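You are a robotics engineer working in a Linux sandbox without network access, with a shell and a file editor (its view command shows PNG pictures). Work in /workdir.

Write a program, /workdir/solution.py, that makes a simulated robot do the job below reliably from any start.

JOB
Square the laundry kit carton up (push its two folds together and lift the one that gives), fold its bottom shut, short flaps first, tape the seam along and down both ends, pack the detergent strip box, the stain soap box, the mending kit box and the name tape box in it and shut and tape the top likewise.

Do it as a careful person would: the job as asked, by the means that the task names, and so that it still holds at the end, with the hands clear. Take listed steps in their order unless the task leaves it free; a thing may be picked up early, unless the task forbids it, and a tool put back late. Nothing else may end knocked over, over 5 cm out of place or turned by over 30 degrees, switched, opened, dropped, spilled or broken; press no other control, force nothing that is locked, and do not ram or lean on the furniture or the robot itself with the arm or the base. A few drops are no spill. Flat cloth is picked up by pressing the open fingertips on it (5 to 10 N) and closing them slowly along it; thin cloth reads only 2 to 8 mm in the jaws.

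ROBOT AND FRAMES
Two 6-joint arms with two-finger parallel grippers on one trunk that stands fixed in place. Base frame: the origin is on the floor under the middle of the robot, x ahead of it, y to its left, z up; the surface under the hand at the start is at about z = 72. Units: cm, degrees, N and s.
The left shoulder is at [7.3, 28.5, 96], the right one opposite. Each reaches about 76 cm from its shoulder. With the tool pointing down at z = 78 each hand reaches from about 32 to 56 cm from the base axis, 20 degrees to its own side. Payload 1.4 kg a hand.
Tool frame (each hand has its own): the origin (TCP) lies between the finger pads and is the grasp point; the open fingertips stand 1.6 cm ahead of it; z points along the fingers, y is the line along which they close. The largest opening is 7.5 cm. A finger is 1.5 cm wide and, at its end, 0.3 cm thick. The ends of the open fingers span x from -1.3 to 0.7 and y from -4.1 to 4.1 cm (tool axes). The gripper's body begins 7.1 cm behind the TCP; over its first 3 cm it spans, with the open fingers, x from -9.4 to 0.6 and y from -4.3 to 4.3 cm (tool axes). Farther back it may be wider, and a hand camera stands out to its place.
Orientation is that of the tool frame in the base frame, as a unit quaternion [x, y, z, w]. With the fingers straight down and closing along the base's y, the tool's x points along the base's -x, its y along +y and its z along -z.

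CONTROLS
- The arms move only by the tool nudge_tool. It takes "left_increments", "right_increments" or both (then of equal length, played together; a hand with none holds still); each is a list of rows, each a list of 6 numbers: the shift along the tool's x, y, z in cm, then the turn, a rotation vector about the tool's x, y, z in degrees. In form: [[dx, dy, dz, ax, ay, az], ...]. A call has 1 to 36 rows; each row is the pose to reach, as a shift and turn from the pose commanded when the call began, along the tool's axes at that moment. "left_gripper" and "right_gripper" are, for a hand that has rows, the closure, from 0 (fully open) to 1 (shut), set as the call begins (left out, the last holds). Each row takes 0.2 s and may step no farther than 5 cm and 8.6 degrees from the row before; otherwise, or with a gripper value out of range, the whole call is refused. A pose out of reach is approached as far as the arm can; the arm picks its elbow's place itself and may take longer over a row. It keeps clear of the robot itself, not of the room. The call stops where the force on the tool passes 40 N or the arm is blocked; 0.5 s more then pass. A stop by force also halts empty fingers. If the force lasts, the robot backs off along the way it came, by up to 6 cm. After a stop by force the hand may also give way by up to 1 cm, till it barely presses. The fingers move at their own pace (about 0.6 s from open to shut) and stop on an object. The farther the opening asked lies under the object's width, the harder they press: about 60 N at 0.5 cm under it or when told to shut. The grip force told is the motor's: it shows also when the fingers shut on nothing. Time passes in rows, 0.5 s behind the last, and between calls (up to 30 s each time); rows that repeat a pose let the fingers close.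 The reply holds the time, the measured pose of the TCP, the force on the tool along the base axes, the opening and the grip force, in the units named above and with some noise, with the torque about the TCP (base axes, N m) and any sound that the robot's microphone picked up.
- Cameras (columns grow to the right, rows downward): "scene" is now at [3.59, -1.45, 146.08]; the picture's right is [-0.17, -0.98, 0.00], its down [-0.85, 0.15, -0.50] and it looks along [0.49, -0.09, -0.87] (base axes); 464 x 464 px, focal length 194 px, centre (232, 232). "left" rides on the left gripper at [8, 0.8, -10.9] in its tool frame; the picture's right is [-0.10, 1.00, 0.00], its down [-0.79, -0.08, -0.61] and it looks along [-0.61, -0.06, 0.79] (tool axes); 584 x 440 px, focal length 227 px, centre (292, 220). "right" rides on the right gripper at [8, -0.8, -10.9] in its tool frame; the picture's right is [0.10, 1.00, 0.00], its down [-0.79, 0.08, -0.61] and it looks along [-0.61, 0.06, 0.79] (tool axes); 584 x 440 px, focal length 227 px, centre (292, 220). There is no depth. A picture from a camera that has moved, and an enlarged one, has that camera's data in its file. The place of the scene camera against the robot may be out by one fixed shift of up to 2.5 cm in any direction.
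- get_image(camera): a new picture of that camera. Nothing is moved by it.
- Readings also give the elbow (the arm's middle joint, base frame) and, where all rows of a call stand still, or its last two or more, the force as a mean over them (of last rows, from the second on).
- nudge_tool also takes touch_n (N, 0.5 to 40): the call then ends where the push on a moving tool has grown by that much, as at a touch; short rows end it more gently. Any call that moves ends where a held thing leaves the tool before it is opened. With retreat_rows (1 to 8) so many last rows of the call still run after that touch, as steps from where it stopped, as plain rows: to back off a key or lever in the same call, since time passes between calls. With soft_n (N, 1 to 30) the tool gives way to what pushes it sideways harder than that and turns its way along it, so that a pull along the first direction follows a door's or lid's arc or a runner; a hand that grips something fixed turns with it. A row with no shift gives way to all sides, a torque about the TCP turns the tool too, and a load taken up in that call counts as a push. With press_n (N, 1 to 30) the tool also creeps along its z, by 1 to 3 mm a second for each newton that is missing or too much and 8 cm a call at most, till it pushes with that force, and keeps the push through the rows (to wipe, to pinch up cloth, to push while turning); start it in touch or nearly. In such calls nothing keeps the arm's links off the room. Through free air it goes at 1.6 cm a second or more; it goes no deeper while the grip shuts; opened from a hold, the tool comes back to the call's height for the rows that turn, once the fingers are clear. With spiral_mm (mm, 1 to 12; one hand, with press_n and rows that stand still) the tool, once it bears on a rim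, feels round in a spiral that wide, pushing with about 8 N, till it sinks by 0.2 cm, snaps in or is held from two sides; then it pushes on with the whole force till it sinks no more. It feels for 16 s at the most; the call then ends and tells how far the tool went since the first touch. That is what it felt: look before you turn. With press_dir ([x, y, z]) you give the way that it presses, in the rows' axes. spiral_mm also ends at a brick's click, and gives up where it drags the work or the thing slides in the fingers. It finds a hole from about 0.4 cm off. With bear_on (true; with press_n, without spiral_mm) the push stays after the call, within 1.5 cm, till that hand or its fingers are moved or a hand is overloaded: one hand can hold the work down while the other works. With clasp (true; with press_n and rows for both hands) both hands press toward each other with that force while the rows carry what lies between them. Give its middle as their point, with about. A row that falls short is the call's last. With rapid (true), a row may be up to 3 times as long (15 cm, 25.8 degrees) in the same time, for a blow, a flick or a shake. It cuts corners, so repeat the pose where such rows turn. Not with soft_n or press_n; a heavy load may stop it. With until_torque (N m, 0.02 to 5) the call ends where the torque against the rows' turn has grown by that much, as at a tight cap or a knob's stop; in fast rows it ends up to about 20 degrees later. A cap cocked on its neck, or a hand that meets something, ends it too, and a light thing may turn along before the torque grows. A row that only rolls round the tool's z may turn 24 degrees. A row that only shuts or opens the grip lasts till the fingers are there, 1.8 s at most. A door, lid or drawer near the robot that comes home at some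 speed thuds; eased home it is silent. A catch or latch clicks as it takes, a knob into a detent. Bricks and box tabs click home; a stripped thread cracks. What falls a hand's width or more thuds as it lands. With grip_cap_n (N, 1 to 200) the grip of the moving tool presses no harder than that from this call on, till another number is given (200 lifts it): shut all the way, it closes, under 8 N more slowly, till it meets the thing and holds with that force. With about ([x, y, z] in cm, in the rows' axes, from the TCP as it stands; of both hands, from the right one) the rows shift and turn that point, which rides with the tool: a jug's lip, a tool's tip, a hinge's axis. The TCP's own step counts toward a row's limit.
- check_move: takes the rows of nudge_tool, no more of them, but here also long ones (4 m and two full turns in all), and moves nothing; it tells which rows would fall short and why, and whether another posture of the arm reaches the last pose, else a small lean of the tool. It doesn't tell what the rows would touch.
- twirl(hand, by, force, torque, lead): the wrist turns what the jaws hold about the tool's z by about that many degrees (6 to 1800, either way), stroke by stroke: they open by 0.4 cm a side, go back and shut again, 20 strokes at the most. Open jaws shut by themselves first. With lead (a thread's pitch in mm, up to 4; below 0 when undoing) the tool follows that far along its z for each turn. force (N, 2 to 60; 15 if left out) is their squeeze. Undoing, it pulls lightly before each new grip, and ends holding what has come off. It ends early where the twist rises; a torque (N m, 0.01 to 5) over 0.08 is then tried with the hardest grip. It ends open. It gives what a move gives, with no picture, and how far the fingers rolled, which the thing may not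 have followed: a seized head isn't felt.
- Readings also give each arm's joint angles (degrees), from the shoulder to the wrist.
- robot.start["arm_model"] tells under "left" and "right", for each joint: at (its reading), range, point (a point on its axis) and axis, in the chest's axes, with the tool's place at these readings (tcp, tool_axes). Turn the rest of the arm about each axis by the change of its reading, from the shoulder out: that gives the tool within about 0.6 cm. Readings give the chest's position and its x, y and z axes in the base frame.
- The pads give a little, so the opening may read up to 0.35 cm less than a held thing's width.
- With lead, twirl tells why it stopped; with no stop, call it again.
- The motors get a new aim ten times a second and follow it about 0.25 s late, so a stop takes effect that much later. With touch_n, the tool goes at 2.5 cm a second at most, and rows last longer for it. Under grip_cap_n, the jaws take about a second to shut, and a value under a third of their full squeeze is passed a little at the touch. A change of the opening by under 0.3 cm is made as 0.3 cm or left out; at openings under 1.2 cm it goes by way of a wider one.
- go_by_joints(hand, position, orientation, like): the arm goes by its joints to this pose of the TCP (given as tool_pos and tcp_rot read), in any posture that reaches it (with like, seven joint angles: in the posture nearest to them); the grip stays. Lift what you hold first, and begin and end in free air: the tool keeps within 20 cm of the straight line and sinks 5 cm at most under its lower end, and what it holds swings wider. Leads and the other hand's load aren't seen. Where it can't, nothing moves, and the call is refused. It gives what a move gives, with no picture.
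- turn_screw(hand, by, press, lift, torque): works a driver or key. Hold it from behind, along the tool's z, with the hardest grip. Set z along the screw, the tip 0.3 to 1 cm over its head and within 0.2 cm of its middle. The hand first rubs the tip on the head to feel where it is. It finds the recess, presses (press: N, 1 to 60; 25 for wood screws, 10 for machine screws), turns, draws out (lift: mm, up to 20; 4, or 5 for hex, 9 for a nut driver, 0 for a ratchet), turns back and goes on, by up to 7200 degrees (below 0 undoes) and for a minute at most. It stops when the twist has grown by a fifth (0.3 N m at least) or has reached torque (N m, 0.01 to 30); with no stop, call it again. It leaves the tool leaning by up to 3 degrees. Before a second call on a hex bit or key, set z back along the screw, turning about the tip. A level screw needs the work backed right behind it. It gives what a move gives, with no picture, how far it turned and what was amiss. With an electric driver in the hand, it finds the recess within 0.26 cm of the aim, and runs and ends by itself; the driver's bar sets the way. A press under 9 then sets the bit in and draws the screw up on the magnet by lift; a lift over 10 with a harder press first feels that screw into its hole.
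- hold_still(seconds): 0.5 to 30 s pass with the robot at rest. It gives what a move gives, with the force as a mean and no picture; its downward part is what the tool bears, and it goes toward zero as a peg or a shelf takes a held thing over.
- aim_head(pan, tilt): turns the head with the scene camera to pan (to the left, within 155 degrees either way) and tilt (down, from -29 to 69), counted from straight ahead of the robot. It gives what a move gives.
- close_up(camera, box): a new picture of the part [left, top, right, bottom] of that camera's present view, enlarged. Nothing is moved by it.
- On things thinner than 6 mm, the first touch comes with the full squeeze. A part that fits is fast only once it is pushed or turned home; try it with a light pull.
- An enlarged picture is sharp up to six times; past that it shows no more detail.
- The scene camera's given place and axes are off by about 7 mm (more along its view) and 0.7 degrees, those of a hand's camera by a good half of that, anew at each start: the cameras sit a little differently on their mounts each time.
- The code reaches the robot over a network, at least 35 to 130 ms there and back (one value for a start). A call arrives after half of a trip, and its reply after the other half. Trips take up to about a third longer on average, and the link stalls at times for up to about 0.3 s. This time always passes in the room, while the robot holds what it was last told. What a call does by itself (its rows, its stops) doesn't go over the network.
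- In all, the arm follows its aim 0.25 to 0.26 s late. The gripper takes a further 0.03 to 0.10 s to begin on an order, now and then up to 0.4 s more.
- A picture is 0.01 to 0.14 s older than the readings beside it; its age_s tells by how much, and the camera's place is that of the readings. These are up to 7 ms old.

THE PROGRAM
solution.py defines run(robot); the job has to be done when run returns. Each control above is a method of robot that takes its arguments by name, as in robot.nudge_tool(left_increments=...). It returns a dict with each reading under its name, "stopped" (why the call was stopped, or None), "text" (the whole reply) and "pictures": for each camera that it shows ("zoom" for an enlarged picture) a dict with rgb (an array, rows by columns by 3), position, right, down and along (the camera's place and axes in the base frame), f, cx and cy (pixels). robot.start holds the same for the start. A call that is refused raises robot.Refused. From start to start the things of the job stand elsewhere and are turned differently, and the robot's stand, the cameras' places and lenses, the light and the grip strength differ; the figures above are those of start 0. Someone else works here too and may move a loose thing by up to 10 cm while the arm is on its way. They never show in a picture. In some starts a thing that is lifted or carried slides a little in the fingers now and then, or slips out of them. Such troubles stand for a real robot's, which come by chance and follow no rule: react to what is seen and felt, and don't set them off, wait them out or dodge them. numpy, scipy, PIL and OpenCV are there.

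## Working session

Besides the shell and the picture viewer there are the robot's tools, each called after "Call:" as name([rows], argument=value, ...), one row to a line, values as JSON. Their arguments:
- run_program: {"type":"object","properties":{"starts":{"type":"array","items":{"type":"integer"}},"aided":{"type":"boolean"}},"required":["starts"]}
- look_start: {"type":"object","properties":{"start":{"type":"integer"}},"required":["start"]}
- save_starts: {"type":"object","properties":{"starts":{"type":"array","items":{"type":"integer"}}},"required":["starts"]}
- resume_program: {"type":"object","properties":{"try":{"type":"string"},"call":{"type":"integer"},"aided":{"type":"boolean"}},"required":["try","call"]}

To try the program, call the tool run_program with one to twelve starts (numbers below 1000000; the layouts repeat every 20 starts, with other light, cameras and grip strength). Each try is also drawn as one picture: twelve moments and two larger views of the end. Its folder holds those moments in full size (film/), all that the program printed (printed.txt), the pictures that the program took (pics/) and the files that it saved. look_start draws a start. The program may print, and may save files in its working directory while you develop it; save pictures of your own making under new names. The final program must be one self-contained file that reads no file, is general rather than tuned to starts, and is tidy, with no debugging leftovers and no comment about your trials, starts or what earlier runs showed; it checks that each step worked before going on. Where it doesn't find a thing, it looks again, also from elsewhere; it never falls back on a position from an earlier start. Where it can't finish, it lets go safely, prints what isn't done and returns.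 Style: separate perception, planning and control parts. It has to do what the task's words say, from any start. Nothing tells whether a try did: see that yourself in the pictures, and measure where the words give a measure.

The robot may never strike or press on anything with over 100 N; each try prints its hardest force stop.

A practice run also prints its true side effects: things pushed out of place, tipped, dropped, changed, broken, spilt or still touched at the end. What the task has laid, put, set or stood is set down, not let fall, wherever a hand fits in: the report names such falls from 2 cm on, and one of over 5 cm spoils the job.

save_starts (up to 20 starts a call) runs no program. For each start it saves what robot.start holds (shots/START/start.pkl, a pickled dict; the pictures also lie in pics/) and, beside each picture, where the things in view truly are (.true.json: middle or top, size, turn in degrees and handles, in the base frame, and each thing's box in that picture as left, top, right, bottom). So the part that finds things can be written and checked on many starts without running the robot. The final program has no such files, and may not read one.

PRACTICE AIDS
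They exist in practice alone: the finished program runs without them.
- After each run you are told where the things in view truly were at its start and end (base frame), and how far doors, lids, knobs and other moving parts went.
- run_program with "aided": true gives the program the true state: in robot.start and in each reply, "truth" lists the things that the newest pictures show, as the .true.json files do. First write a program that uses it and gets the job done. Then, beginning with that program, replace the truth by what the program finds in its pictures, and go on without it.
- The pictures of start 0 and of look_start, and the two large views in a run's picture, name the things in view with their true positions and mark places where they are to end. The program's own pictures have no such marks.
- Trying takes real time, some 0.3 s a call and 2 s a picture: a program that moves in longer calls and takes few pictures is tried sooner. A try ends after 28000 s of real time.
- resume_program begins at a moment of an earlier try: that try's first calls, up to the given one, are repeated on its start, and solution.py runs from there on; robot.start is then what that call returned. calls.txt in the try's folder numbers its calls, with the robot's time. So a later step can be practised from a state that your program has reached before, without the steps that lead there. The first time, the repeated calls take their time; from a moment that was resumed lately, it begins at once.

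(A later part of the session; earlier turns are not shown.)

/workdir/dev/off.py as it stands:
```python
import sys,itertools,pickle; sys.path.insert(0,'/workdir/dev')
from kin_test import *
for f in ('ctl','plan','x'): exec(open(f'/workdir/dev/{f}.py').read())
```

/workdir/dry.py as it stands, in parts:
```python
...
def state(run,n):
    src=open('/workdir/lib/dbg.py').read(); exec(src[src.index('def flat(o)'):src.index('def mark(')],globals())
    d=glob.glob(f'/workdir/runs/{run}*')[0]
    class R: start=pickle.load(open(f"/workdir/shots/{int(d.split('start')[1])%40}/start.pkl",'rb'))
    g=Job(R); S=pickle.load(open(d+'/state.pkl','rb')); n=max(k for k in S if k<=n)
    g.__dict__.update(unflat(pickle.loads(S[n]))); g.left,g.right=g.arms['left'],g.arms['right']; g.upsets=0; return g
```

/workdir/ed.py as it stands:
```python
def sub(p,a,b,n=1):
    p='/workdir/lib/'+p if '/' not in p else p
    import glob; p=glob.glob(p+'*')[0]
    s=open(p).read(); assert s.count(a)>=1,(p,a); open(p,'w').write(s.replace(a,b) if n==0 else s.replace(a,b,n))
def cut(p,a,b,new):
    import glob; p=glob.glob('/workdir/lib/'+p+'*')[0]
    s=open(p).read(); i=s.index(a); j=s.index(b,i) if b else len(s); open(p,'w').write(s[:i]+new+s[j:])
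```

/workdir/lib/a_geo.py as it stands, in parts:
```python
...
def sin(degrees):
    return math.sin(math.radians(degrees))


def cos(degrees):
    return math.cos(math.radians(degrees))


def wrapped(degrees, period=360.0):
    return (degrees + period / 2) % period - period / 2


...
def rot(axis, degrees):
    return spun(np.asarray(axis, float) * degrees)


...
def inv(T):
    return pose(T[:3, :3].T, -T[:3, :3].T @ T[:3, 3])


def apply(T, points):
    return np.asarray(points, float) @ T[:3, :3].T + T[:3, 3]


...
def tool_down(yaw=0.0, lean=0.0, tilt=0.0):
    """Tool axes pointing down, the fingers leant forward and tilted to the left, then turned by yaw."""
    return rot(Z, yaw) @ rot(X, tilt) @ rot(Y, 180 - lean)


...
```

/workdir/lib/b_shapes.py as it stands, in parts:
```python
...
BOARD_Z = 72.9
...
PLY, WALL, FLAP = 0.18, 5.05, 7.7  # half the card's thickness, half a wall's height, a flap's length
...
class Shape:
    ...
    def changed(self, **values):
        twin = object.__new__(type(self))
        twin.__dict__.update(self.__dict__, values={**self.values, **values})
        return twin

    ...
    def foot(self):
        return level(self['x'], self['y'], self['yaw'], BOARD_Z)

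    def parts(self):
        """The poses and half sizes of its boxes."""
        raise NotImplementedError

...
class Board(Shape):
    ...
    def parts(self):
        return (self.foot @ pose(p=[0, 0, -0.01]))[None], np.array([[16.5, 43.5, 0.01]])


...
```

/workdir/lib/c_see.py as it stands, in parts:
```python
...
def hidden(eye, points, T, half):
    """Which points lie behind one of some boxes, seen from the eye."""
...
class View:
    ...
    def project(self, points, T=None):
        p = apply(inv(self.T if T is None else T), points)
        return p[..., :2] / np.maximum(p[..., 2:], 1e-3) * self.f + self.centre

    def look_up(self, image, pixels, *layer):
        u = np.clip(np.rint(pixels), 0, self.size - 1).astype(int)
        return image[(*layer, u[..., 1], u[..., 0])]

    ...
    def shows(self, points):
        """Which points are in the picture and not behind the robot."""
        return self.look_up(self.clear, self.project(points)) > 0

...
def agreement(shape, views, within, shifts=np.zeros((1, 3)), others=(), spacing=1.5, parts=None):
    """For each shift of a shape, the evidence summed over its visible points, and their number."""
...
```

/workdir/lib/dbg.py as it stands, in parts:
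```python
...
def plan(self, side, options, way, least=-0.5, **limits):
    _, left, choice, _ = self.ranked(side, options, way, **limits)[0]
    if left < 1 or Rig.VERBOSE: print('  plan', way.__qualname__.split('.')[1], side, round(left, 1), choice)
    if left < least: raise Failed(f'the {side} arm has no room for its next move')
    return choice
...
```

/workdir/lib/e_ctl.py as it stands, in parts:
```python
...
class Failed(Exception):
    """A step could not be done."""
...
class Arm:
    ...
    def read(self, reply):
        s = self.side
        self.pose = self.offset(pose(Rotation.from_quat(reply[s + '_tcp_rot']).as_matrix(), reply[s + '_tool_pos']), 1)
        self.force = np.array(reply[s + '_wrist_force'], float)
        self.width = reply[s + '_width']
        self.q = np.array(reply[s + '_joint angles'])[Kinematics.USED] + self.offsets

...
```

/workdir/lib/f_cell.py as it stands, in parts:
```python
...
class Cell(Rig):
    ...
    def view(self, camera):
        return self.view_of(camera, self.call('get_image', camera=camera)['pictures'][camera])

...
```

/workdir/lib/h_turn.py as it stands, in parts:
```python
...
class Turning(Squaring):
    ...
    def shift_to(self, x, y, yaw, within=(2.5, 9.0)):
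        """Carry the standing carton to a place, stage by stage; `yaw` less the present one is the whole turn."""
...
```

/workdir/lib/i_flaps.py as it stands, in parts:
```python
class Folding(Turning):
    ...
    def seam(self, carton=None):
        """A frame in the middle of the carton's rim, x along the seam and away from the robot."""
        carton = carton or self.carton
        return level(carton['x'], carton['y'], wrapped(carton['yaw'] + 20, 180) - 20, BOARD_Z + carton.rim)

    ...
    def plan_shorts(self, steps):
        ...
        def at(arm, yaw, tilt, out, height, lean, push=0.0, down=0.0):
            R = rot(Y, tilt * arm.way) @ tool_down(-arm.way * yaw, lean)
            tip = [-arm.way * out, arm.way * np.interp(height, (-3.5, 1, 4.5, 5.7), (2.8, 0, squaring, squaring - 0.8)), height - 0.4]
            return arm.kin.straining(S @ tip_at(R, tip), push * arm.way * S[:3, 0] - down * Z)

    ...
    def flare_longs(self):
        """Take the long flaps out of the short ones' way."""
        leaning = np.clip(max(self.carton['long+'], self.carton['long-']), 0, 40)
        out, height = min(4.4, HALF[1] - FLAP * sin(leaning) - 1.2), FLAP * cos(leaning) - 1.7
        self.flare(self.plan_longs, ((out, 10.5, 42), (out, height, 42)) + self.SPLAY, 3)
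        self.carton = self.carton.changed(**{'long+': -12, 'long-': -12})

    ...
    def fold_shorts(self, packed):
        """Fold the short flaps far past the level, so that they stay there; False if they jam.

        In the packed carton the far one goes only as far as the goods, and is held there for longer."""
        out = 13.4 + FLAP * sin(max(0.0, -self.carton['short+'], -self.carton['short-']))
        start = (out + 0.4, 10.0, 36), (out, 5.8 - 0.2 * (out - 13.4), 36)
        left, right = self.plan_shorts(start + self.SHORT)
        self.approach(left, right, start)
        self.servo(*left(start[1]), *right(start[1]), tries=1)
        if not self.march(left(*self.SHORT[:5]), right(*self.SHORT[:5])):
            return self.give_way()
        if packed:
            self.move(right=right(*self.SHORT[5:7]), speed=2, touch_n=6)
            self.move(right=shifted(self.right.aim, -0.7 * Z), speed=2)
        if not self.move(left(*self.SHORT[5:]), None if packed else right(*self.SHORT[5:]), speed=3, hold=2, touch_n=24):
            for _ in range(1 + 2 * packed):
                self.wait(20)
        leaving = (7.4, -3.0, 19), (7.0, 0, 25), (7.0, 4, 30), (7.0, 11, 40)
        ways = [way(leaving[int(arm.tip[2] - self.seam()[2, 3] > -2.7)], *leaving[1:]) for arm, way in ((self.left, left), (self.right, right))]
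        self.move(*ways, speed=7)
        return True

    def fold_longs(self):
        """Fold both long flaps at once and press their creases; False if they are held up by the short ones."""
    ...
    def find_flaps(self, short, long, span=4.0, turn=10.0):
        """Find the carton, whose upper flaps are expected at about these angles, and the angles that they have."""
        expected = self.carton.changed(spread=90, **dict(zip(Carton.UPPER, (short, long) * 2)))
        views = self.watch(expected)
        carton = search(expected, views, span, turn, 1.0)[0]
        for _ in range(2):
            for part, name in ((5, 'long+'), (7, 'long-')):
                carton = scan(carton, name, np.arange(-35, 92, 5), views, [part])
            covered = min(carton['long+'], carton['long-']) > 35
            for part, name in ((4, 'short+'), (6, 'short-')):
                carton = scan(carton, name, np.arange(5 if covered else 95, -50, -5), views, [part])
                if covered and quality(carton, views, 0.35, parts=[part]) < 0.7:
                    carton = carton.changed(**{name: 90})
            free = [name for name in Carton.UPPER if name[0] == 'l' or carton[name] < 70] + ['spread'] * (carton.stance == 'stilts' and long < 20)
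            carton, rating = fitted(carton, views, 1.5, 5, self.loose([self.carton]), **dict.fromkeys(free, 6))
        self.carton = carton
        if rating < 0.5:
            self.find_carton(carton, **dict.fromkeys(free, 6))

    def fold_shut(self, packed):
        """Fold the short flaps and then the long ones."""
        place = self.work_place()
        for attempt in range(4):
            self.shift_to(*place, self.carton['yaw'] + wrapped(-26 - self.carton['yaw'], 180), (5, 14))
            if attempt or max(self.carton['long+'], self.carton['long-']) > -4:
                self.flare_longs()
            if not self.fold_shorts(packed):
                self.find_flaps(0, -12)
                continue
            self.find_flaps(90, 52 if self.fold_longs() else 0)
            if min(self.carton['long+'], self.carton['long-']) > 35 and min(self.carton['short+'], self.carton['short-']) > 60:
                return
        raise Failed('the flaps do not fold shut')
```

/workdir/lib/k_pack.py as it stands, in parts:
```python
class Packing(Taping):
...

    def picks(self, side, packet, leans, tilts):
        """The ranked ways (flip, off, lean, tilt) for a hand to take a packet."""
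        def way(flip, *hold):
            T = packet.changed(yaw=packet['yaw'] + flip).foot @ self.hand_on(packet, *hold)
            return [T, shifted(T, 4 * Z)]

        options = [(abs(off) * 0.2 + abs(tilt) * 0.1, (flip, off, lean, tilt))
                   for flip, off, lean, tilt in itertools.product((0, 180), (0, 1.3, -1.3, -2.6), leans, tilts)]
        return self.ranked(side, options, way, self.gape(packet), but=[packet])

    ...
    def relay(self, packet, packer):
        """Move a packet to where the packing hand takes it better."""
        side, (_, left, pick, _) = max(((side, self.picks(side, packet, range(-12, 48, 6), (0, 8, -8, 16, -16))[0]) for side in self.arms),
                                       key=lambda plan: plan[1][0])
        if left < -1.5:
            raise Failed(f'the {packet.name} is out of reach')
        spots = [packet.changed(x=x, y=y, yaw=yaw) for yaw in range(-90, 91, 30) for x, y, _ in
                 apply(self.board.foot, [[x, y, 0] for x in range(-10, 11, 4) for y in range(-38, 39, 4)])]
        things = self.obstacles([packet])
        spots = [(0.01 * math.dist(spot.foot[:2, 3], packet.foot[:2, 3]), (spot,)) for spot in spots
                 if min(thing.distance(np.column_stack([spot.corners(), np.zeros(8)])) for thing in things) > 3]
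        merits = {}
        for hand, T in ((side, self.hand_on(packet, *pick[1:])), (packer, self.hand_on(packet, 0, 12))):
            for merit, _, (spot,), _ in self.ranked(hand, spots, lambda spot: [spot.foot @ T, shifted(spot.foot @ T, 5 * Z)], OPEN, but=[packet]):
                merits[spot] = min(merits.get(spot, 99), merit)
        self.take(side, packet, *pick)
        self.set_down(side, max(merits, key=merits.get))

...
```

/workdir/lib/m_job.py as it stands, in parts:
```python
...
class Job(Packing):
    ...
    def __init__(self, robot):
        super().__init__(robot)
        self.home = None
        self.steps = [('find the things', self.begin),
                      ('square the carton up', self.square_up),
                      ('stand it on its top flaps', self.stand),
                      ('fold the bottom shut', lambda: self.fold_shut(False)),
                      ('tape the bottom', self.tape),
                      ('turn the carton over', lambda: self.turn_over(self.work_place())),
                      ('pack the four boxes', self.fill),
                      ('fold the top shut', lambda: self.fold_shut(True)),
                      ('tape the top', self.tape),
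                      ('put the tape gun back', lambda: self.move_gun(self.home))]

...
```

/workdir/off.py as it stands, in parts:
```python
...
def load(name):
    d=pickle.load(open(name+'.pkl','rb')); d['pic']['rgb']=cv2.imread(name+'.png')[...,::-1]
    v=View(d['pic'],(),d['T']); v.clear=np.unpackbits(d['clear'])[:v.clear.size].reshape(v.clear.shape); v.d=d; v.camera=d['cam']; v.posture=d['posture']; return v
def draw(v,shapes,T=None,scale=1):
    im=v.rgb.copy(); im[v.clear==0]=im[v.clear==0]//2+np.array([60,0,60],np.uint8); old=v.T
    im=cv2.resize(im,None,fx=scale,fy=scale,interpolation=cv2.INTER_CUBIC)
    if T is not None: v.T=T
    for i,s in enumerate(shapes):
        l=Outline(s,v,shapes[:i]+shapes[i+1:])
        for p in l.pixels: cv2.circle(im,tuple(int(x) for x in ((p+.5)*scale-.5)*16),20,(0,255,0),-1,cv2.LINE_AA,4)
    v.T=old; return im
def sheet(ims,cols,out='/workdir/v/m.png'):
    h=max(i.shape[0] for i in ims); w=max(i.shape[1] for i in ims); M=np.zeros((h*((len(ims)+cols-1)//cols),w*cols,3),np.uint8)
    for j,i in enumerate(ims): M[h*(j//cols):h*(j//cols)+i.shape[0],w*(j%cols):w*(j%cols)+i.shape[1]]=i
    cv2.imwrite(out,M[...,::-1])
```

```bash
cd /workdir; sed -n 1,325p lib/c_see.py
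```

```text
# ======================================================================================
# Perception: pictures, and models fitted to their edges
# ======================================================================================

def band(value, low, high, soft):
    return np.clip(np.minimum(value - low, high - value) / soft + 0.5, 0, 1)


def camera_pose(picture):
    return pose(squared(np.column_stack([picture['right'], picture['down'], picture['along']])), picture['position'])


def hidden(eye, points, T, half):
    """Which points lie behind one of some boxes, seen from the eye."""
    origin = (eye - T[:, :3, 3])[:, None] @ T[:, :3, :3]
    way = unit(points - eye) @ T[:, :3, :3] + 1e-9
    a, b = (0.03 - half[:, None] - origin) / way, (half[:, None] - 0.03 - origin) / way
    enter, leave = np.minimum(a, b).max(-1), np.maximum(a, b).min(-1)
    return ((enter < leave) & (enter > 0) & (enter < np.linalg.norm(points - eye, axis=-1) - 0.25)).any(0)


class View:
    """A picture with its camera; `robot` lists clusters of balls that may hide things."""
    TURNS = 16
    DOUBT = np.array([0.2, 0.2, 0.2, 0.4, 0.4, 0.4])

    def __init__(self, picture, robot=(), T=None):
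        self.rgb = np.ascontiguousarray(picture['rgb'], dtype=np.uint8)
        self.T = camera_pose(picture) if T is None else T
        self.f, self.centre = picture['f'], np.array([picture['cx'], picture['cy']]) - 0.5
        self.size = np.array(self.rgb.shape[1::-1])
        self.tone = cv2.GaussianBlur(np.log(self.rgb.astype(np.float32) + 40), (0, 0), 0.7)
        grid = np.stack(np.meshgrid(*(np.arange(1.5, n, 4) for n in self.size)), -1)
        covered = hidden(self.T[:3, 3], self.T[:3, 3] + 500 * self.rays(grid.reshape(-1, 2)), PLATFORM.T[None], PLATFORM.half[None])
        self.clear = cv2.resize((~covered).reshape(grid.shape[:2]).astype(np.uint8), self.rgb.shape[1::-1])
        for balls in robot:
            self.blot(balls)
        self.clear = cv2.erode(self.clear, np.ones((7, 7), np.uint8), borderValue=0)
        self.doubt = self.DOUBT
        self.coupling = None
        self.cache, self.maps = {}, {}

    def blot(self, balls):
        ring = np.array([[cos(a), sin(a), 0] for a in range(0, 360, 30)])
        p = apply(inv(self.T), balls[:, :3])
        ahead = p[:, 2] > 1.5
        if ahead.any():
            p = (p[ahead, None] + ring * balls[ahead, 3, None, None] * 1.1).reshape(-1, 3)
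            pixels = np.clip(p[:, :2] / p[:, 2:] * self.f + self.centre, -4000, 4000)
            cv2.fillConvexPoly(self.clear, cv2.convexHull(pixels.astype(np.int32)), 0)

    def project(self, points, T=None):
        p = apply(inv(self.T if T is None else T), points)
        return p[..., :2] / np.maximum(p[..., 2:], 1e-3) * self.f + self.centre

    def look_up(self, image, pixels, *layer):
        u = np.clip(np.rint(pixels), 0, self.size - 1).astype(int)
        return image[(*layer, u[..., 1], u[..., 0])]

    def rays(self, pixels):
        d = (np.asarray(pixels, float) - self.centre) / self.f
        return unit(np.concatenate([d, np.ones(d.shape[:-1] + (1,))], -1)) @ self.T[:3, :3].T

    def shows(self, points):
        """Which points are in the picture and not behind the robot."""
        return self.look_up(self.clear, self.project(points)) > 0

    def scale(self, point):
        """Pixels per cm at a point."""
        return self.f / max(np.linalg.norm(np.asarray(point) - self.T[:3, 3]), 5.0)

    def colour(self, names):
        """For each pixel, how well it has one of the named colours (0 to 1)."""
        if 'hsv' not in self.cache:
            rgb = cv2.GaussianBlur(self.rgb.astype(np.float32), (0, 0), 0.8) + 1
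            top = rgb.max(-1)
            grey = rgb[(rgb.min(-1) > 0.75 * top) & (top > 35) & (top < 245)]
            if len(grey) > 500:
                rgb /= np.median(grey / grey.mean(1, keepdims=True), 0)
            self.cache['hsv'] = cv2.split(cv2.cvtColor(rgb / 255, cv2.COLOR_RGB2HSV))
        hue, sat, val = self.cache['hsv']
        for name in names:
            if name not in self.cache:
                (h0, h1), sats, vals = PALETTE[name]
                self.cache[name] = (band((hue - h0 + 20) % 360 - 20, 0, h1 - h0, 5) if h1 > h0 else 1) * \
                    band(sat, *sats, 0.08) * band(val, *vals, 0.06)
        return np.max([self.cache[name] for name in names], 0)

    def evidence(self, colours, reach):
        """Maps (0 to 255), one for each way that an outline's outside can face, of an edge within `reach` pixels that has
        the colours on its inside; the last map is that of the colours."""
        key = (colours, reach)
        if key not in self.maps:
            if 'edges' not in self.cache:
                gx, gy = (cv2.Sobel(self.tone, cv2.CV_32F, i, 1 - i, scale=0.125) for i in (1, 0))
                xx, yy, xy = (gx * gx).sum(-1), (gy * gy).sum(-1), (gx * gy).sum(-1)
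                size = np.sqrt((xx - yy) ** 2 + 4 * xy * xy) + 1e-9
                self.cache['edges'] = np.clip((np.sqrt(size) - 0.012) / 0.05, 0, 1), (xx - yy) / size, 2 * xy / size
            strength, c2, s2 = self.cache['edges']
            inside, maps = self.colour(colours), []
            disc = cv2.getStructuringElement(cv2.MORPH_ELLIPSE, (2 * reach + 1,) * 2)
            for angle in np.arange(self.TURNS) * 360 / self.TURNS:
                fitting = np.clip((c2 * cos(2 * angle) + s2 * sin(2 * angle) - 0.6) / 0.25, 0, 1)
                behind = np.roll(inside, (round(3 * sin(angle)), round(3 * cos(angle))), (0, 1))
                edges = cv2.blur((strength * fitting * behind).astype(np.float32), (3, 3))
                maps.append(cv2.blur(cv2.dilate(np.minimum(1.5 * edges, 1), disc), (reach | 1,) * 2))
            self.maps = {**dict(list(self.maps.items())[-1:]), key: (255 * np.array(maps + [inside])).astype(np.uint8)}
        return self.maps[key]

    def edges(self, pixels, normals, reach):
        """How far along each normal the nearest clear edge lies, and how clear it is."""
        steps = np.arange(-reach - 2, reach + 3, dtype=np.float32)
        across = pixels[:, None] + normals[:, None] * steps[:, None]
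        profile = 0
        for side in (-2.5, -1.2, 0, 1.2, 2.5):
            grid = (across + side * normals[:, None, ::-1] * [1, -1]).astype(np.float32)
            profile = profile + cv2.remap(self.tone, grid, None, cv2.INTER_LINEAR, borderMode=cv2.BORDER_REPLICATE) / 5
        slope = np.linalg.norm(profile[:, 2:] - profile[:, :-2], axis=-1) / 2
        a, b, c = slope[:, :-2], slope[:, 1:-1], slope[:, 2:]
        clear = np.clip(b - 0.008, 0, None) / (b + 0.04) * ((b >= a) & (b > c))
        best = np.arange(len(pixels)), np.argmax(clear * np.exp(-(steps[2:-2] / reach) ** 2), 1)
        fine = (a[best] - c[best]) / (2 * np.minimum(a[best] + c[best] - 2 * b[best], -1e-6))
        return steps[2:-2][best[1]] + np.clip(fine, -0.5, 0.5), clear[best]


PALETTE = {'dark': ((0, 0), (-1, 0.3), (-1, 0.52)),
           'card': ((22, 48), (0.27, 0.8), (0.1, 2)),
           'amber': ((20, 44), (0.62, 2), (0.12, 2)),
           'red': ((340, 372), (0.22, 2), (0.15, 2)),
           'yellow': ((43.5, 66), (0.33, 2), (0.15, 2)),
           'teal': ((165, 198), (0.22, 2), (0.1, 2)),
           'blue': ((208, 240), (0.28, 2), (0.12, 2))}

BOX_EDGES = [(axis, (axis + 1) % 3, (axis + 2) % 3, a, b) for axis in range(3) for a in (-1, 1) for b in (-1, 1)]


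class Outline:
    """Points on the edges and faces of a shape that a view shows; they ride on the shape's parts."""

    def __init__(self, shape, view, others=(), spacing=1.0, whole=False):
        T, half = shape.parts()
        eye, step = view.T[:3, 3], shape.SPACING * spacing
        rings, edges, faces = shape.rings(), [], []
        for i in set(range(len(T))) - {ring[0] for ring in rings}:
            local, h = apply(inv(T[i]), eye), half[i]
            for k, m, n, a, b in BOX_EDGES:
                facing = int(a * local[m] > h[m]) + int(b * local[n] > h[n])
                if h[k] > 0.5 and (facing == 1 or (facing == 2 and min(h[m], h[n]) > 0.5)):
                    count = max(1, round(2 * h[k] / step))
                    rows = np.zeros((count, 10))
                    rows[:, 1 + k] = (np.arange(count) + 0.5) / count * 2 * (h[k] - 0.2) - (h[k] - 0.2)
                    rows[:, 0], rows[:, 1 + m], rows[:, 1 + n], rows[:, 4 + k] = i, a * h[m], b * h[n], 1
                    rows[:, 7 + m], rows[:, 7 + n] = a * h[m], b * h[n]
                    edges.append(rows)
            k = int(np.argmin(h))
            grid = np.array([[a, b] for a in (-0.7, 0, 0.7) for b in (-0.7, 0, 0.7)])
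            faces.append(np.column_stack([np.full(9, i), np.insert(grid, k, np.sign(local[k]), 1) * h]))
        for i, height, radius in rings:
            angles = np.linspace(0, 360, round(6.3 * radius / step), endpoint=False)
            edges.append([[i, radius * cos(a), radius * sin(a), height, -sin(a), cos(a), 0, cos(a), sin(a), 0] for a in angles])
        hiding = [np.concatenate(each) for each in zip((T, half), *(other.parts() for other in others))]

        def visible(rows):
            points = self.on(T, rows)
            return rows[~hidden(eye, points, *hiding) & (whole | view.shows(points))]

        self.edge, self.face = visible(np.vstack(edges)), visible(np.vstack(faces))
        self.points, self.inner = self.on(T, self.edge), self.on(T, self.face)
        turn = T[self.edge[:, 0].astype(int), :3, :3]
        self.along, self.out = ((turn @ self.edge[:, k:k + 3, None])[..., 0] for k in (4, 7))
        self.pixels = view.project(self.points)
        self.normals = self.facing(view, self.points, self.along, unit(self.out))

    @staticmethod
    def on(T, rows):
        T = T[rows[:, 0].astype(int)]
        return (T[:, :3, :3] @ rows[:, 1:4, None])[..., 0] + T[:, :3, 3]

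    @staticmethod
    def facing(view, points, along, out):
        pixels = view.project(points)
        normals = unit((view.project(points + 0.1 * along) - pixels + 1e-9)[..., ::-1] * [1, -1])
        return normals * np.where(((view.project(points + 0.1 * out) - pixels) * normals).sum(-1, keepdims=True) < 0, -1, 1)


def agreement(shape, views, within, shifts=np.zeros((1, 3)), others=(), spacing=1.5, parts=None):
    """For each shift of a shape, the evidence summed over its visible points, and their number."""
    total, count = np.zeros(len(shifts)), np.zeros(len(shifts))
    for view in views:
        line = Outline(shape, view, others, spacing, whole=True)
        reach = int(np.clip(2 ** round(math.log2(within * view.scale(shape.foot[:3, 3]))), 1, 16))
        maps = view.evidence(shape.COLOURS, reach)
        turn = np.rint(np.arctan2(line.normals[:, 1], line.normals[:, 0]) * View.TURNS / (2 * np.pi)).astype(int) % View.TURNS
        layers, points = np.concatenate([turn, np.full(len(line.inner), View.TURNS)]), np.vstack([line.points, line.inner])
        if parts is not None:
            chosen = np.isin(np.concatenate([line.edge[:, 0], line.face[:, 0]]), parts)
            layers, points = layers[chosen], points[chosen]
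        pixels = view.project(points + shifts[:, None])
        seen = view.look_up(view.clear, pixels)
        total += (view.look_up(maps, pixels, layers) * seen).sum(1) / 255
        count += seen.sum(1)
    return total, count


def quality(shape, views, within=0.25, others=(), parts=None):
    """The mean evidence for a shape where it stands."""
    total, count = agreement(shape, views, within, others=others, spacing=1.0, parts=parts)
    return float(total[0] / (count[0] + 8))


def search(shape, views, span, turn, step, within=None, others=(), keep=1):
    """The likeliest places for a shape within `span` cm (along its own x and y) and `turn` degrees of where it is."""
    axes = [np.linspace(-s, s, 2 * math.ceil(s / step) + 1) for s in np.broadcast_to(span, 2)]
    shifts = np.stack([*np.meshgrid(*axes), np.zeros((len(axes[1]), len(axes[0])))], -1).reshape(-1, 3) @ shape.foot[:3, :3].T
    radius = np.linalg.norm(shape.bounds()[1][:2])
    yaws = shape['yaw'] + np.linspace(-turn, turn, 2 * math.ceil(math.radians(turn) * radius / step / 1.5) + 1)
    merit = []
    for yaw in yaws:
        total, count = agreement(shape.changed(yaw=yaw), views, within or 0.7 * step, shifts, others, 2.0)
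        merit.append(total - 0.35 * count)
    merit, found = np.array(merit), []
    for _ in range(keep):
        i, j = np.unravel_index(np.argmax(merit), merit.shape)
        found.append(shape.changed(x=shape['x'] + shifts[j, 0], y=shape['y'] + shifts[j, 1], yaw=yaws[i]))
        near = np.hypot(np.radians(yaws - yaws[i])[:, None] * radius / 1.5, np.linalg.norm(shifts - shifts[j], axis=1))
        merit[near < 2.5 * step] = -np.inf
    return found


def corrected(T, error):
    """A camera's pose after a shift and a turn, both along the base's axes."""
    return pose(spun(error[3:]) @ T[:3, :3], T[:3, 3] + error[:3])


def refine(shapes, doubts, views, reaches=(8, 6, 4, 3, 2), others=(), common=(), errors=None):
    """Fit shapes to the edges in the views, each camera giving way within its doubt.

    `doubts` names each shape's free parameters with their spreads. `common` holds the spreads of errors that act on
    the cameras through their `coupling`. Returns the shapes, those errors and each camera's whole error."""
    free = [(i, name, spread) for i, doubt in enumerate(doubts) for name, spread in doubt.items()]
    spreads = np.concatenate([[spread for *_, spread in free], common] + [view.doubt for view in views])
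    shared, n = slice(len(free), len(free) + len(common)), len(spreads)
    maps = np.zeros((len(views), 6, n))
    for v, view in enumerate(views):
        maps[v, :, shared.stop + 6 * v:shared.stop + 6 * v + 6] = np.eye(6)
        if len(common):
            maps[v, :, shared] = view.coupling
    change, given = np.zeros(n), [view.T for view in views]
    if errors is not None:
        change[shared.stop:] = np.ravel(errors)

    def moved():
        now = [shape.changed() for shape in shapes]
        for (i, name, _), amount in zip(free, change):
            now[i].values[name] += amount
        return now

    for reach in reaches:
        now = moved()
        nudged = [now[i].changed(**{name: now[i][name] + 0.05}).parts()[0] for i, name, _ in free]
        rows, offsets, weights = [np.zeros((0, n))], [[]], [[]]
        for view, T, to_camera in zip(views, given, maps):
            view.T = corrected(T, to_camera @ change)
            for i, shape in enumerate(now):
                line = Outline(shape, view, [*now[:i], *now[i + 1:], *others])
                if not len(line.points):
                    continue

                def slope(points):
                    return ((view.project(points) - line.pixels) * line.normals).sum(-1) / 0.05

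                turns = np.cross(math.radians(0.05) * np.eye(3)[:, None], line.points - view.T[:3, 3])
                J = np.vstack([slope(line.points - 0.05 * np.eye(3)[:, None]), slope(line.points - turns)]).T @ to_camera
                for k in range(len(free)):
                    if free[k][0] == i:
                        J[:, k] = slope(Outline.on(nudged[k], line.edge))
                offset, clear = view.edges(line.pixels, line.normals, reach)
                own = view.look_up(view.colour(shape.COLOURS), line.pixels + line.normals * (offset[:, None] - 2.5))
                rows.append(J)
                offsets.append(offset)
                weights.append(clear * (0.15 + 0.85 * own))
            view.T = T
        J, offset, weight, step = np.vstack(rows), np.concatenate(offsets), np.concatenate(weights), np.zeros(n)
        for scale in (1.0, 0.6, 0.35, 0.3):
            width = max(scale * reach, 0.8)
            w = weight / (1 + ((offset - J @ step) / width) ** 2) ** 2 / (2 + width * width)
            step = np.linalg.solve((J.T * w) @ J + np.diag(spreads ** -2.0), (J.T * w) @ offset - change / spreads ** 2)
        change += step
    return moved(), change[shared], maps @ change


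def scan(shape, name, values, views, parts=None):
    """The shape with that value of one parameter which the views bear out best."""
    tries = [shape.changed(**{name: value}) for value in values]
    sums = [agreement(each, views, 0.35, spacing=1.0, parts=parts) for each in tries]
    return tries[int(np.argmax([total[0] - 0.4 * count[0] for total, count in sums]))]


def taped(lid, views):
    """The share of the far half of a shut lid's seam on which a band unlike the card is seen, on both flaps."""
    points = apply(lid, [[[x, y, PLY] for y in (-0.9, 0.9, -6, -5.2, -4.5, 4.5, 5.2, 6)] for x in np.linspace(1.5, 10.3, 12)])
    seen = np.zeros(len(points), bool)
    for view in views:
        lab = cv2.cvtColor(cv2.GaussianBlur(view.rgb, (0, 0), 1), cv2.COLOR_RGB2LAB)
        colours = view.look_up(lab, view.project(points)) * [0.4, 1, 1]
        contrast = np.linalg.norm(colours[:, :2] - np.median(colours[:, 2:], 1, keepdims=True), axis=-1)
        seen |= (contrast.min(1) > 5.5) & view.shows(points).all(1)
    return seen.mean()


def fitted(shape, views, span, turn, others=(), **doubts):
    """A shape found within `span` cm and `turn` degrees of where it is expected, and the quality of the fit."""
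    step = min(1.6, 1.6 * shape.SPACING)
    shape = search(shape, views, span, turn, step, others=others)[0]
    shape = search(shape, views, step, min(turn, 8), step / 3, others=others)[0]
    given = [view.T for view in views]
    (shape,), _, errors = refine([shape], [dict(x=1, y=1, yaw=4, **doubts)], views, (6, 5, 4, 3, 2), others)
    for view, error in zip(views, errors):
        view.T = corrected(view.T, error)
    rating = quality(shape, views, others=others)
    for view, T in zip(views, given):
        view.T = T
    return shape, rating
```

```bash
cd /workdir; cat > t1.py <<'EOF'
exec(open('dry.py').read())
g=state('104_start21',399); c=g.carton
fs=[f[:-4] for f in sorted(glob.glob('runs/104_start21/v39[5-9]*.pkl'))]; print(fs)
V=[load(f) for f in fs]
for part,name in ((4,'short+'),(6,'short-'),(5,'long+'),(7,'long-')):
    A=np.arange(-60,20,5); print(name)
    for v in V:
        S=[agreement(c.changed(**{name:a}),[v],0.35,spacing=1.0,parts=[part]) for a in A]
        print('  ',v.camera[0],' '.join(f'{t[0]-.4*n[0]:4.0f}' for t,n in S))
print('    ',' '.join(f'{a:4d}' for a in A))
sheet([draw(v,[c]) for v in V],3)
EOF
python3 t1.py
```

```text
['runs/104_start21/v397s', 'runs/104_start21/v398l', 'runs/104_start21/v399r']
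short+
   s    9    9    9    9    6   16   19   12    5    4    7   16   14   11   11   10
   l   -0   -1    1    2    7   12   14   14    7    5    8   16   21   19   14   11
   r    3    3    9    9    9    9    9    9    8    9    8    8    9    9   10    8
short-
   s   16   16   17   17   18   20   25   25   19   13   13   13   12   11    9   10
   l   10   12   21   23   24   23   23   20   15    9    6    6    8    7    7    6
   r   -2   -1    5    8   10   14   17   16   11    8    7    7    7    8   15   11
long+
   s    1    2    4    4    5    6    9   29   33   24   10   14   29   18   13   12
   l   27   27   26   25   25   25   26   27   29   32   33   32   25   17   13   13
   r   -3   -2    6    8    1    1   12   22   24    9   10   11   14   12   12   10
long-
   s    8    9    9    9   10   10   10   14   31   31   12    7    6    8   24   24
   l    1   12   13   11    0    4   20   30   28   15   11   12   15   16   18   18
   r   11   14   22   27   27   28   29   29   29   30   30   26   16   12   11   11
      -60  -55  -50  -45  -40  -35  -30  -25  -20  -15  -10   -5    0    5   10   15
```

View /workdir/v/m.png

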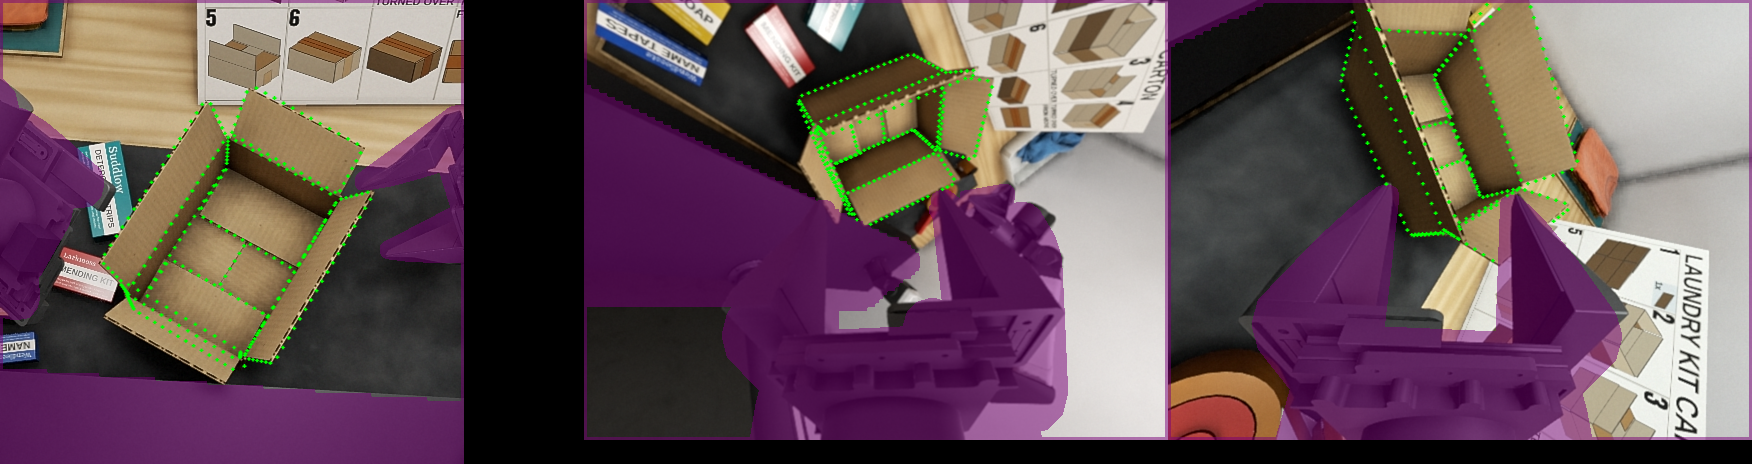

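```bash
cd /workdir; cp -r lib lib_bak12; cat ed.py; cat > e1.py <<'EOF'
from ed import *
sub('c_', '''def scan(shape, name, values, views, parts=None):
    """The shape with that value of one parameter which the views bear out best."""
    tries = [shape.changed(**{name: value}) for value in values]
    sums = [agreement(each, views, 0.35, spacing=1.0, parts=parts) for each in tries]
    return tries[int(np.argmax([total[0] - 0.4 * count[0] for total, count in sums]))]
''', '''def unexplained(tries, part, view, board):
    """For shapes that differ in one part, how much of their colour shows beside each, where the board should."""
    T, half = (np.array(each) for each in zip(*(shape.parts() for shape in tries)))
    points = np.vstack([apply(at, half[0, part] * np.linspace([-0.8, 0, 0.7], [0.8, 0, 0.7], 4)) for at in T[:, part]])
    eye = view.T[:3, 3]
    floor = eye + (points - eye) * (BOARD_Z - eye[2]) / np.minimum(points[:, 2:] - eye[2], -0.1)
    backed = (np.abs(apply(inv(board.foot), floor)) < board.parts()[1] + Z).all(1) & view.shows(points)
    colour = view.look_up(view.colour(tries[0].COLOURS), view.project(points)) * backed
    return np.array([colour @ ~hidden(eye, floor, at, size + 0.3) for at, size in zip(T, half)])


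def scan(shape, name, values, views, part=None, board=None):
    """The shape with that value of one parameter which the views bear out best; it may be judged by one part alone."""
    tries = [shape.changed(**{name: value}) for value in values]
    sums = [agreement(each, views, 0.35, spacing=1.0, parts=part and [part]) for each in tries]
    merit = np.array([total[0] - 0.4 * count[0] for total, count in sums])
    if part:
        merit -= sum(unexplained(tries, part, view, board) for view in views)
    return tries[int(np.argmax(merit))]
''')
sub('i_', '''np.arange(-35, 92, 5), views, [part])
            covered = min(carton['long+'], carton['long-']) > 35
''', '''np.arange(-45, 92, 5), views, part, self.board)
            covered = short > 80 or min(carton['long+'], carton['long-']) > 35
''')
sub('i_', "np.arange(5 if covered else 95, -50, -5), views, [part])", "np.arange(5 if covered else 95, -75, -5), views, part, self.board)")
sub('i_', '''            R = rot(Y, tilt * arm.way) @ tool_down(-arm.way * yaw, lean)
            tip =''', '''            R, (out, height) = rot(Y, tilt * arm.way) @ tool_down(-arm.way * yaw, lean), (np.resize(v, 2)[int(arm.way < 0)] for v in (out, height))
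            tip =''')
sub('i_', '''        out = 13.4 + FLAP * sin(max(0.0, -self.carton['short+'], -self.carton['short-']))
        start = (out + 0.4, 10.0, 36), (out, 5.8 - 0.2 * (out - 13.4), 36)
''', '''        ends = ('short-', 'short+')[::1 if self.seam()[:3, 0] @ self.carton.foot[:3, 0] > 0 else -1]
        flared = np.radians([max(0.0, -self.carton[name]) for name in ends])
        out = 13.5 + FLAP * np.sin(flared)
        start = (out + 0.4, 10.0, 36), (out, FLAP * np.cos(flared) - 1.85, 36)
''')
cut('i_', "        for attempt in range(4):\n            self.shift_to(*place", "        raise Failed('the flaps do not fold shut')", '''        if packed:
            self.find_flaps(-28, -15)
        for attempt in range(5):
            self.shift_to(*place, self.carton['yaw'] + wrapped(-26 - self.carton['yaw'], 180), (5, 14))
            if attempt or max(self.carton['long+'], self.carton['long-']) > -4:
                self.flare_longs()
            self.find_flaps(90 if self.fold_shorts(packed) else 0, -12)
            if min(self.carton['short+'], self.carton['short-']) > 80:
                self.find_flaps(90, 52 if self.fold_longs() else 0)
                if min(self.carton['long+'], self.carton['long-']) > 35 and min(self.carton['short+'], self.carton['short-']) > 60:
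                    return
''')
sub('k_', "def picks(self, side, packet, leans, tilts):", "def picks(self, side, packet, leans, tilts, stiff=0.1):")
sub('k_', '''to take a packet."""''', '''to take a packet; `stiff` is the cost of a degree of tilt."""''')
sub('k_', "abs(tilt) * 0.1, (flip", "abs(tilt) * stiff, (flip")
sub('k_', '''        side, (_, left, pick, _) = max(((side, self.picks(side, packet, range(-12, 48, 6), (0, 8, -8, 16, -16))[0]) for side in self.arms),
                                       key=lambda plan: plan[1][0])
''', '''        plans = [(side, self.picks(side, packet, range(-12, 48, 6), (0, 8, -8, 16, -16, 22, -22), 0.05)[0]) for side in self.arms]
        side, (_, left, pick, _) = max(plans, key=lambda plan: plan[1][0] + 1.5 * (plan[0] == packer))
''')
EOF
python3 e1.py; grep -n "scan(" lib/*.py | cut -c1-160; sed -n '/def fold_shut/,$p' lib/i_flaps.py
cat > t1.py <<'EOF'
exec(open('dry.py').read())
import re
for run,n,exp in (('104_start21',399,(-28,-12)),('104_start21',544,(-28,-12)),('104_start21',646,(90,52))):
    g=state(run,n); c=g.carton
    fs=[f[:-4] for f in sorted(glob.glob(f'runs/{run}/v*.pkl')) if n-2<=int(f[-8:-5])<=n]
    V=[load(f) for f in fs]; g.watch=lambda *a,**k:V
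    if n>500: g.carton=c.changed(**V[0].d['carton'][0])
    t=time.time(); g.find_flaps(*exp,span=9,turn=25); print(n,len(V),{k:round(v) for k,v in g.carton.values.items() if 'foot' not in k},{k[2:12]:round(t['now']) for k,t in V[-1].d['truth'].items() if 'top flap' in k},round(time.time()-t,1))
EOF
python3 t1.py
```

```text
def sub(p,a,b,n=1):
    p='/workdir/lib/'+p if '/' not in p else p
    import glob; p=glob.glob(p+'*')[0]
    s=open(p).read(); assert s.count(a)>=1,(p,a); open(p,'w').write(s.replace(a,b) if n==0 else s.replace(a,b,n))
def cut(p,a,b,new):
    import glob; p=glob.glob('/workdir/lib/'+p+'*')[0]
    s=open(p).read(); i=s.index(a); j=s.index(b,i) if b else len(s); open(p,'w').write(s[:i]+new+s[j:])
lib/c_see.py:305:def scan(shape, name, values, views, part=None, board=None):
lib/g_square.py:37:        best = scan(fitted(best, views, 2, 4)[0], 'spread', best['spread'] + np.arange(-8, 9, 2), views)
lib/i_flaps.py:123:                carton = scan(carton, name, np.arange(-45, 92, 5), views, part, self.board)
lib/i_flaps.py:126:                carton = scan(carton, name, np.arange(5 if covered else 95, -75, -5), views, part, self.board)
lib/j_tape.py:144:            self.carton = scan(self.carton, name, (90, 55), views)
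    def fold_shut(self, packed):
        """Fold the short flaps and then the long ones."""
        place = self.work_place()
        if packed:
            self.find_flaps(-28, -15)
        for attempt in range(5):
            self.shift_to(*place, self.carton['yaw'] + wrapped(-26 - self.carton['yaw'], 180), (5, 14))
            if attempt or max(self.carton['long+'], self.carton['long-']) > -4:
                self.flare_longs()
            self.find_flaps(90 if self.fold_shorts(packed) else 0, -12)
            if min(self.carton['short+'], self.carton['short-']) > 80:
                self.find_flaps(90, 52 if self.fold_longs() else 0)
                if min(self.carton['long+'], self.carton['long-']) > 35 and min(self.carton['short+'], self.carton['short-']) > 60:
                    return
        raise Failed('the flaps do not fold shut')
399 3 {'x': 33, 'y': -2, 'yaw': -207, 'spread': 90, 'short+': -31, 'long+': -20, 'short-': -30, 'long-': -19} {'back top f': -19, 'right top ': -29, 'front top ': -20, 'left top f': -30} 2.9
544 3 {'x': 37, 'y': 1, 'yaw': -187, 'spread': 90, 'short+': -55, 'long+': -5, 'short-': 57, 'long-': -43} {'front top ': -30, 'back top f': -19, 'right top ': -29, 'left top f': -57} 2.7
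646 3 {'x': 46, 'y': -15, 'yaw': -205, 'spread': 90, 'short+': -56, 'long+': 49, 'short-': 90, 'long-': 52} {'left top f': -57, 'back top f': 51, 'front top ': 53, 'right top ': 89} 2.2
```

```bash
cd /workdir; cat > t1.py <<'EOF'
exec(open('dry.py').read())
for run,n,exp in (('104_start21',544,(-28,-12)),):
    g=state(run,n); c=g.carton
    fs=[f[:-4] for f in sorted(glob.glob(f'runs/{run}/v*.pkl')) if n-2<=int(f[-8:-5])<=n]
    V=[load(f) for f in fs]; g.watch=lambda *a,**k:V
    g.find_carton=lambda *a,**k:print('refind')
    print(c.values['x'],c['y'],c['yaw'],[ (k,t['centre']) for k,t in V[-1].d['truth'].items() if 'wall' in k or k=='c'])
    g.find_flaps(*exp,span=9,turn=25); print(n,len(V),{k:round(v) for k,v in g.carton.values.items() if 'foot' not in k})
    sheet([draw(v,[g.carton]) for v in V],3)
EOF
python3 t1.py
```

```text
35.16675813688058 -1.634529658002803 -196.2849626227042 [('c', [36.9, 6.9, 78.0]), ('c back wall', [35.2, -8.0, 81.1]), ('c left wall', [25.0, 1.2, 79.6]), ('c right wall', [47.1, -2.4, 79.6])]
544 3 {'x': 37, 'y': 1, 'yaw': -187, 'spread': 90, 'short+': -55, 'long+': -5, 'short-': 57, 'long-': -43}
```

View /workdir/v/m.png

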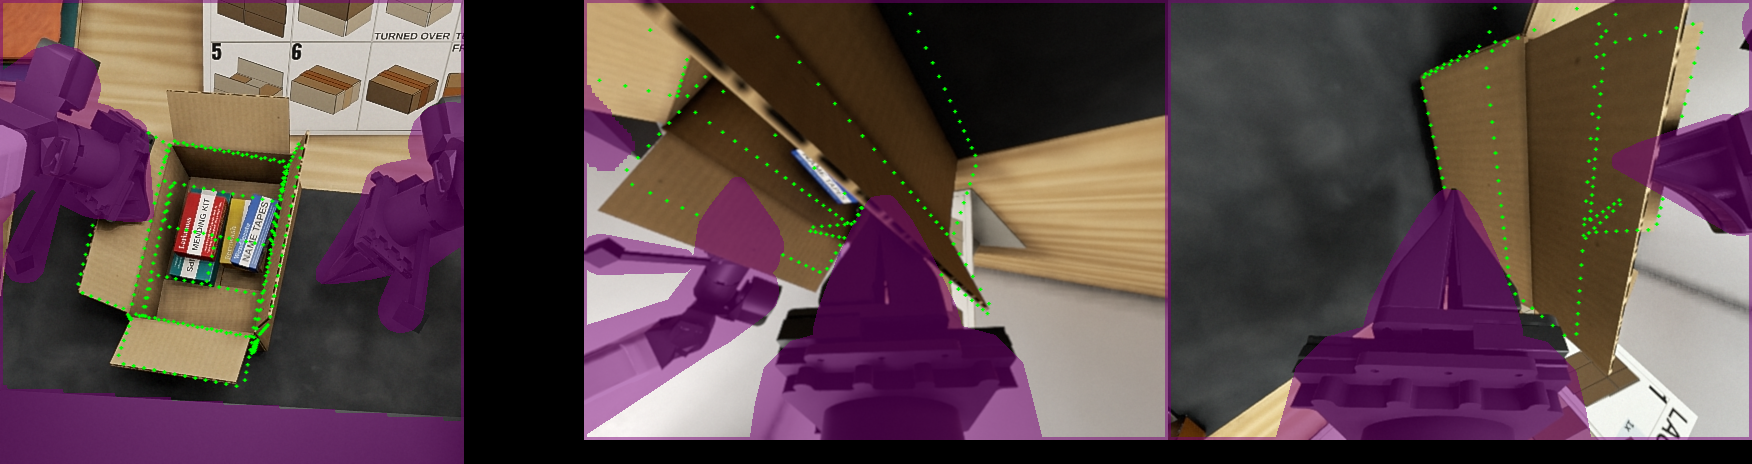

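```bash
cd /workdir; ./mkj x4; python3 -c "import ast;ast.parse(open('solution.py').read())"; df -h . | tail -1
```

```text
/dev/vda        252G  3.2G   78G   4% /
```

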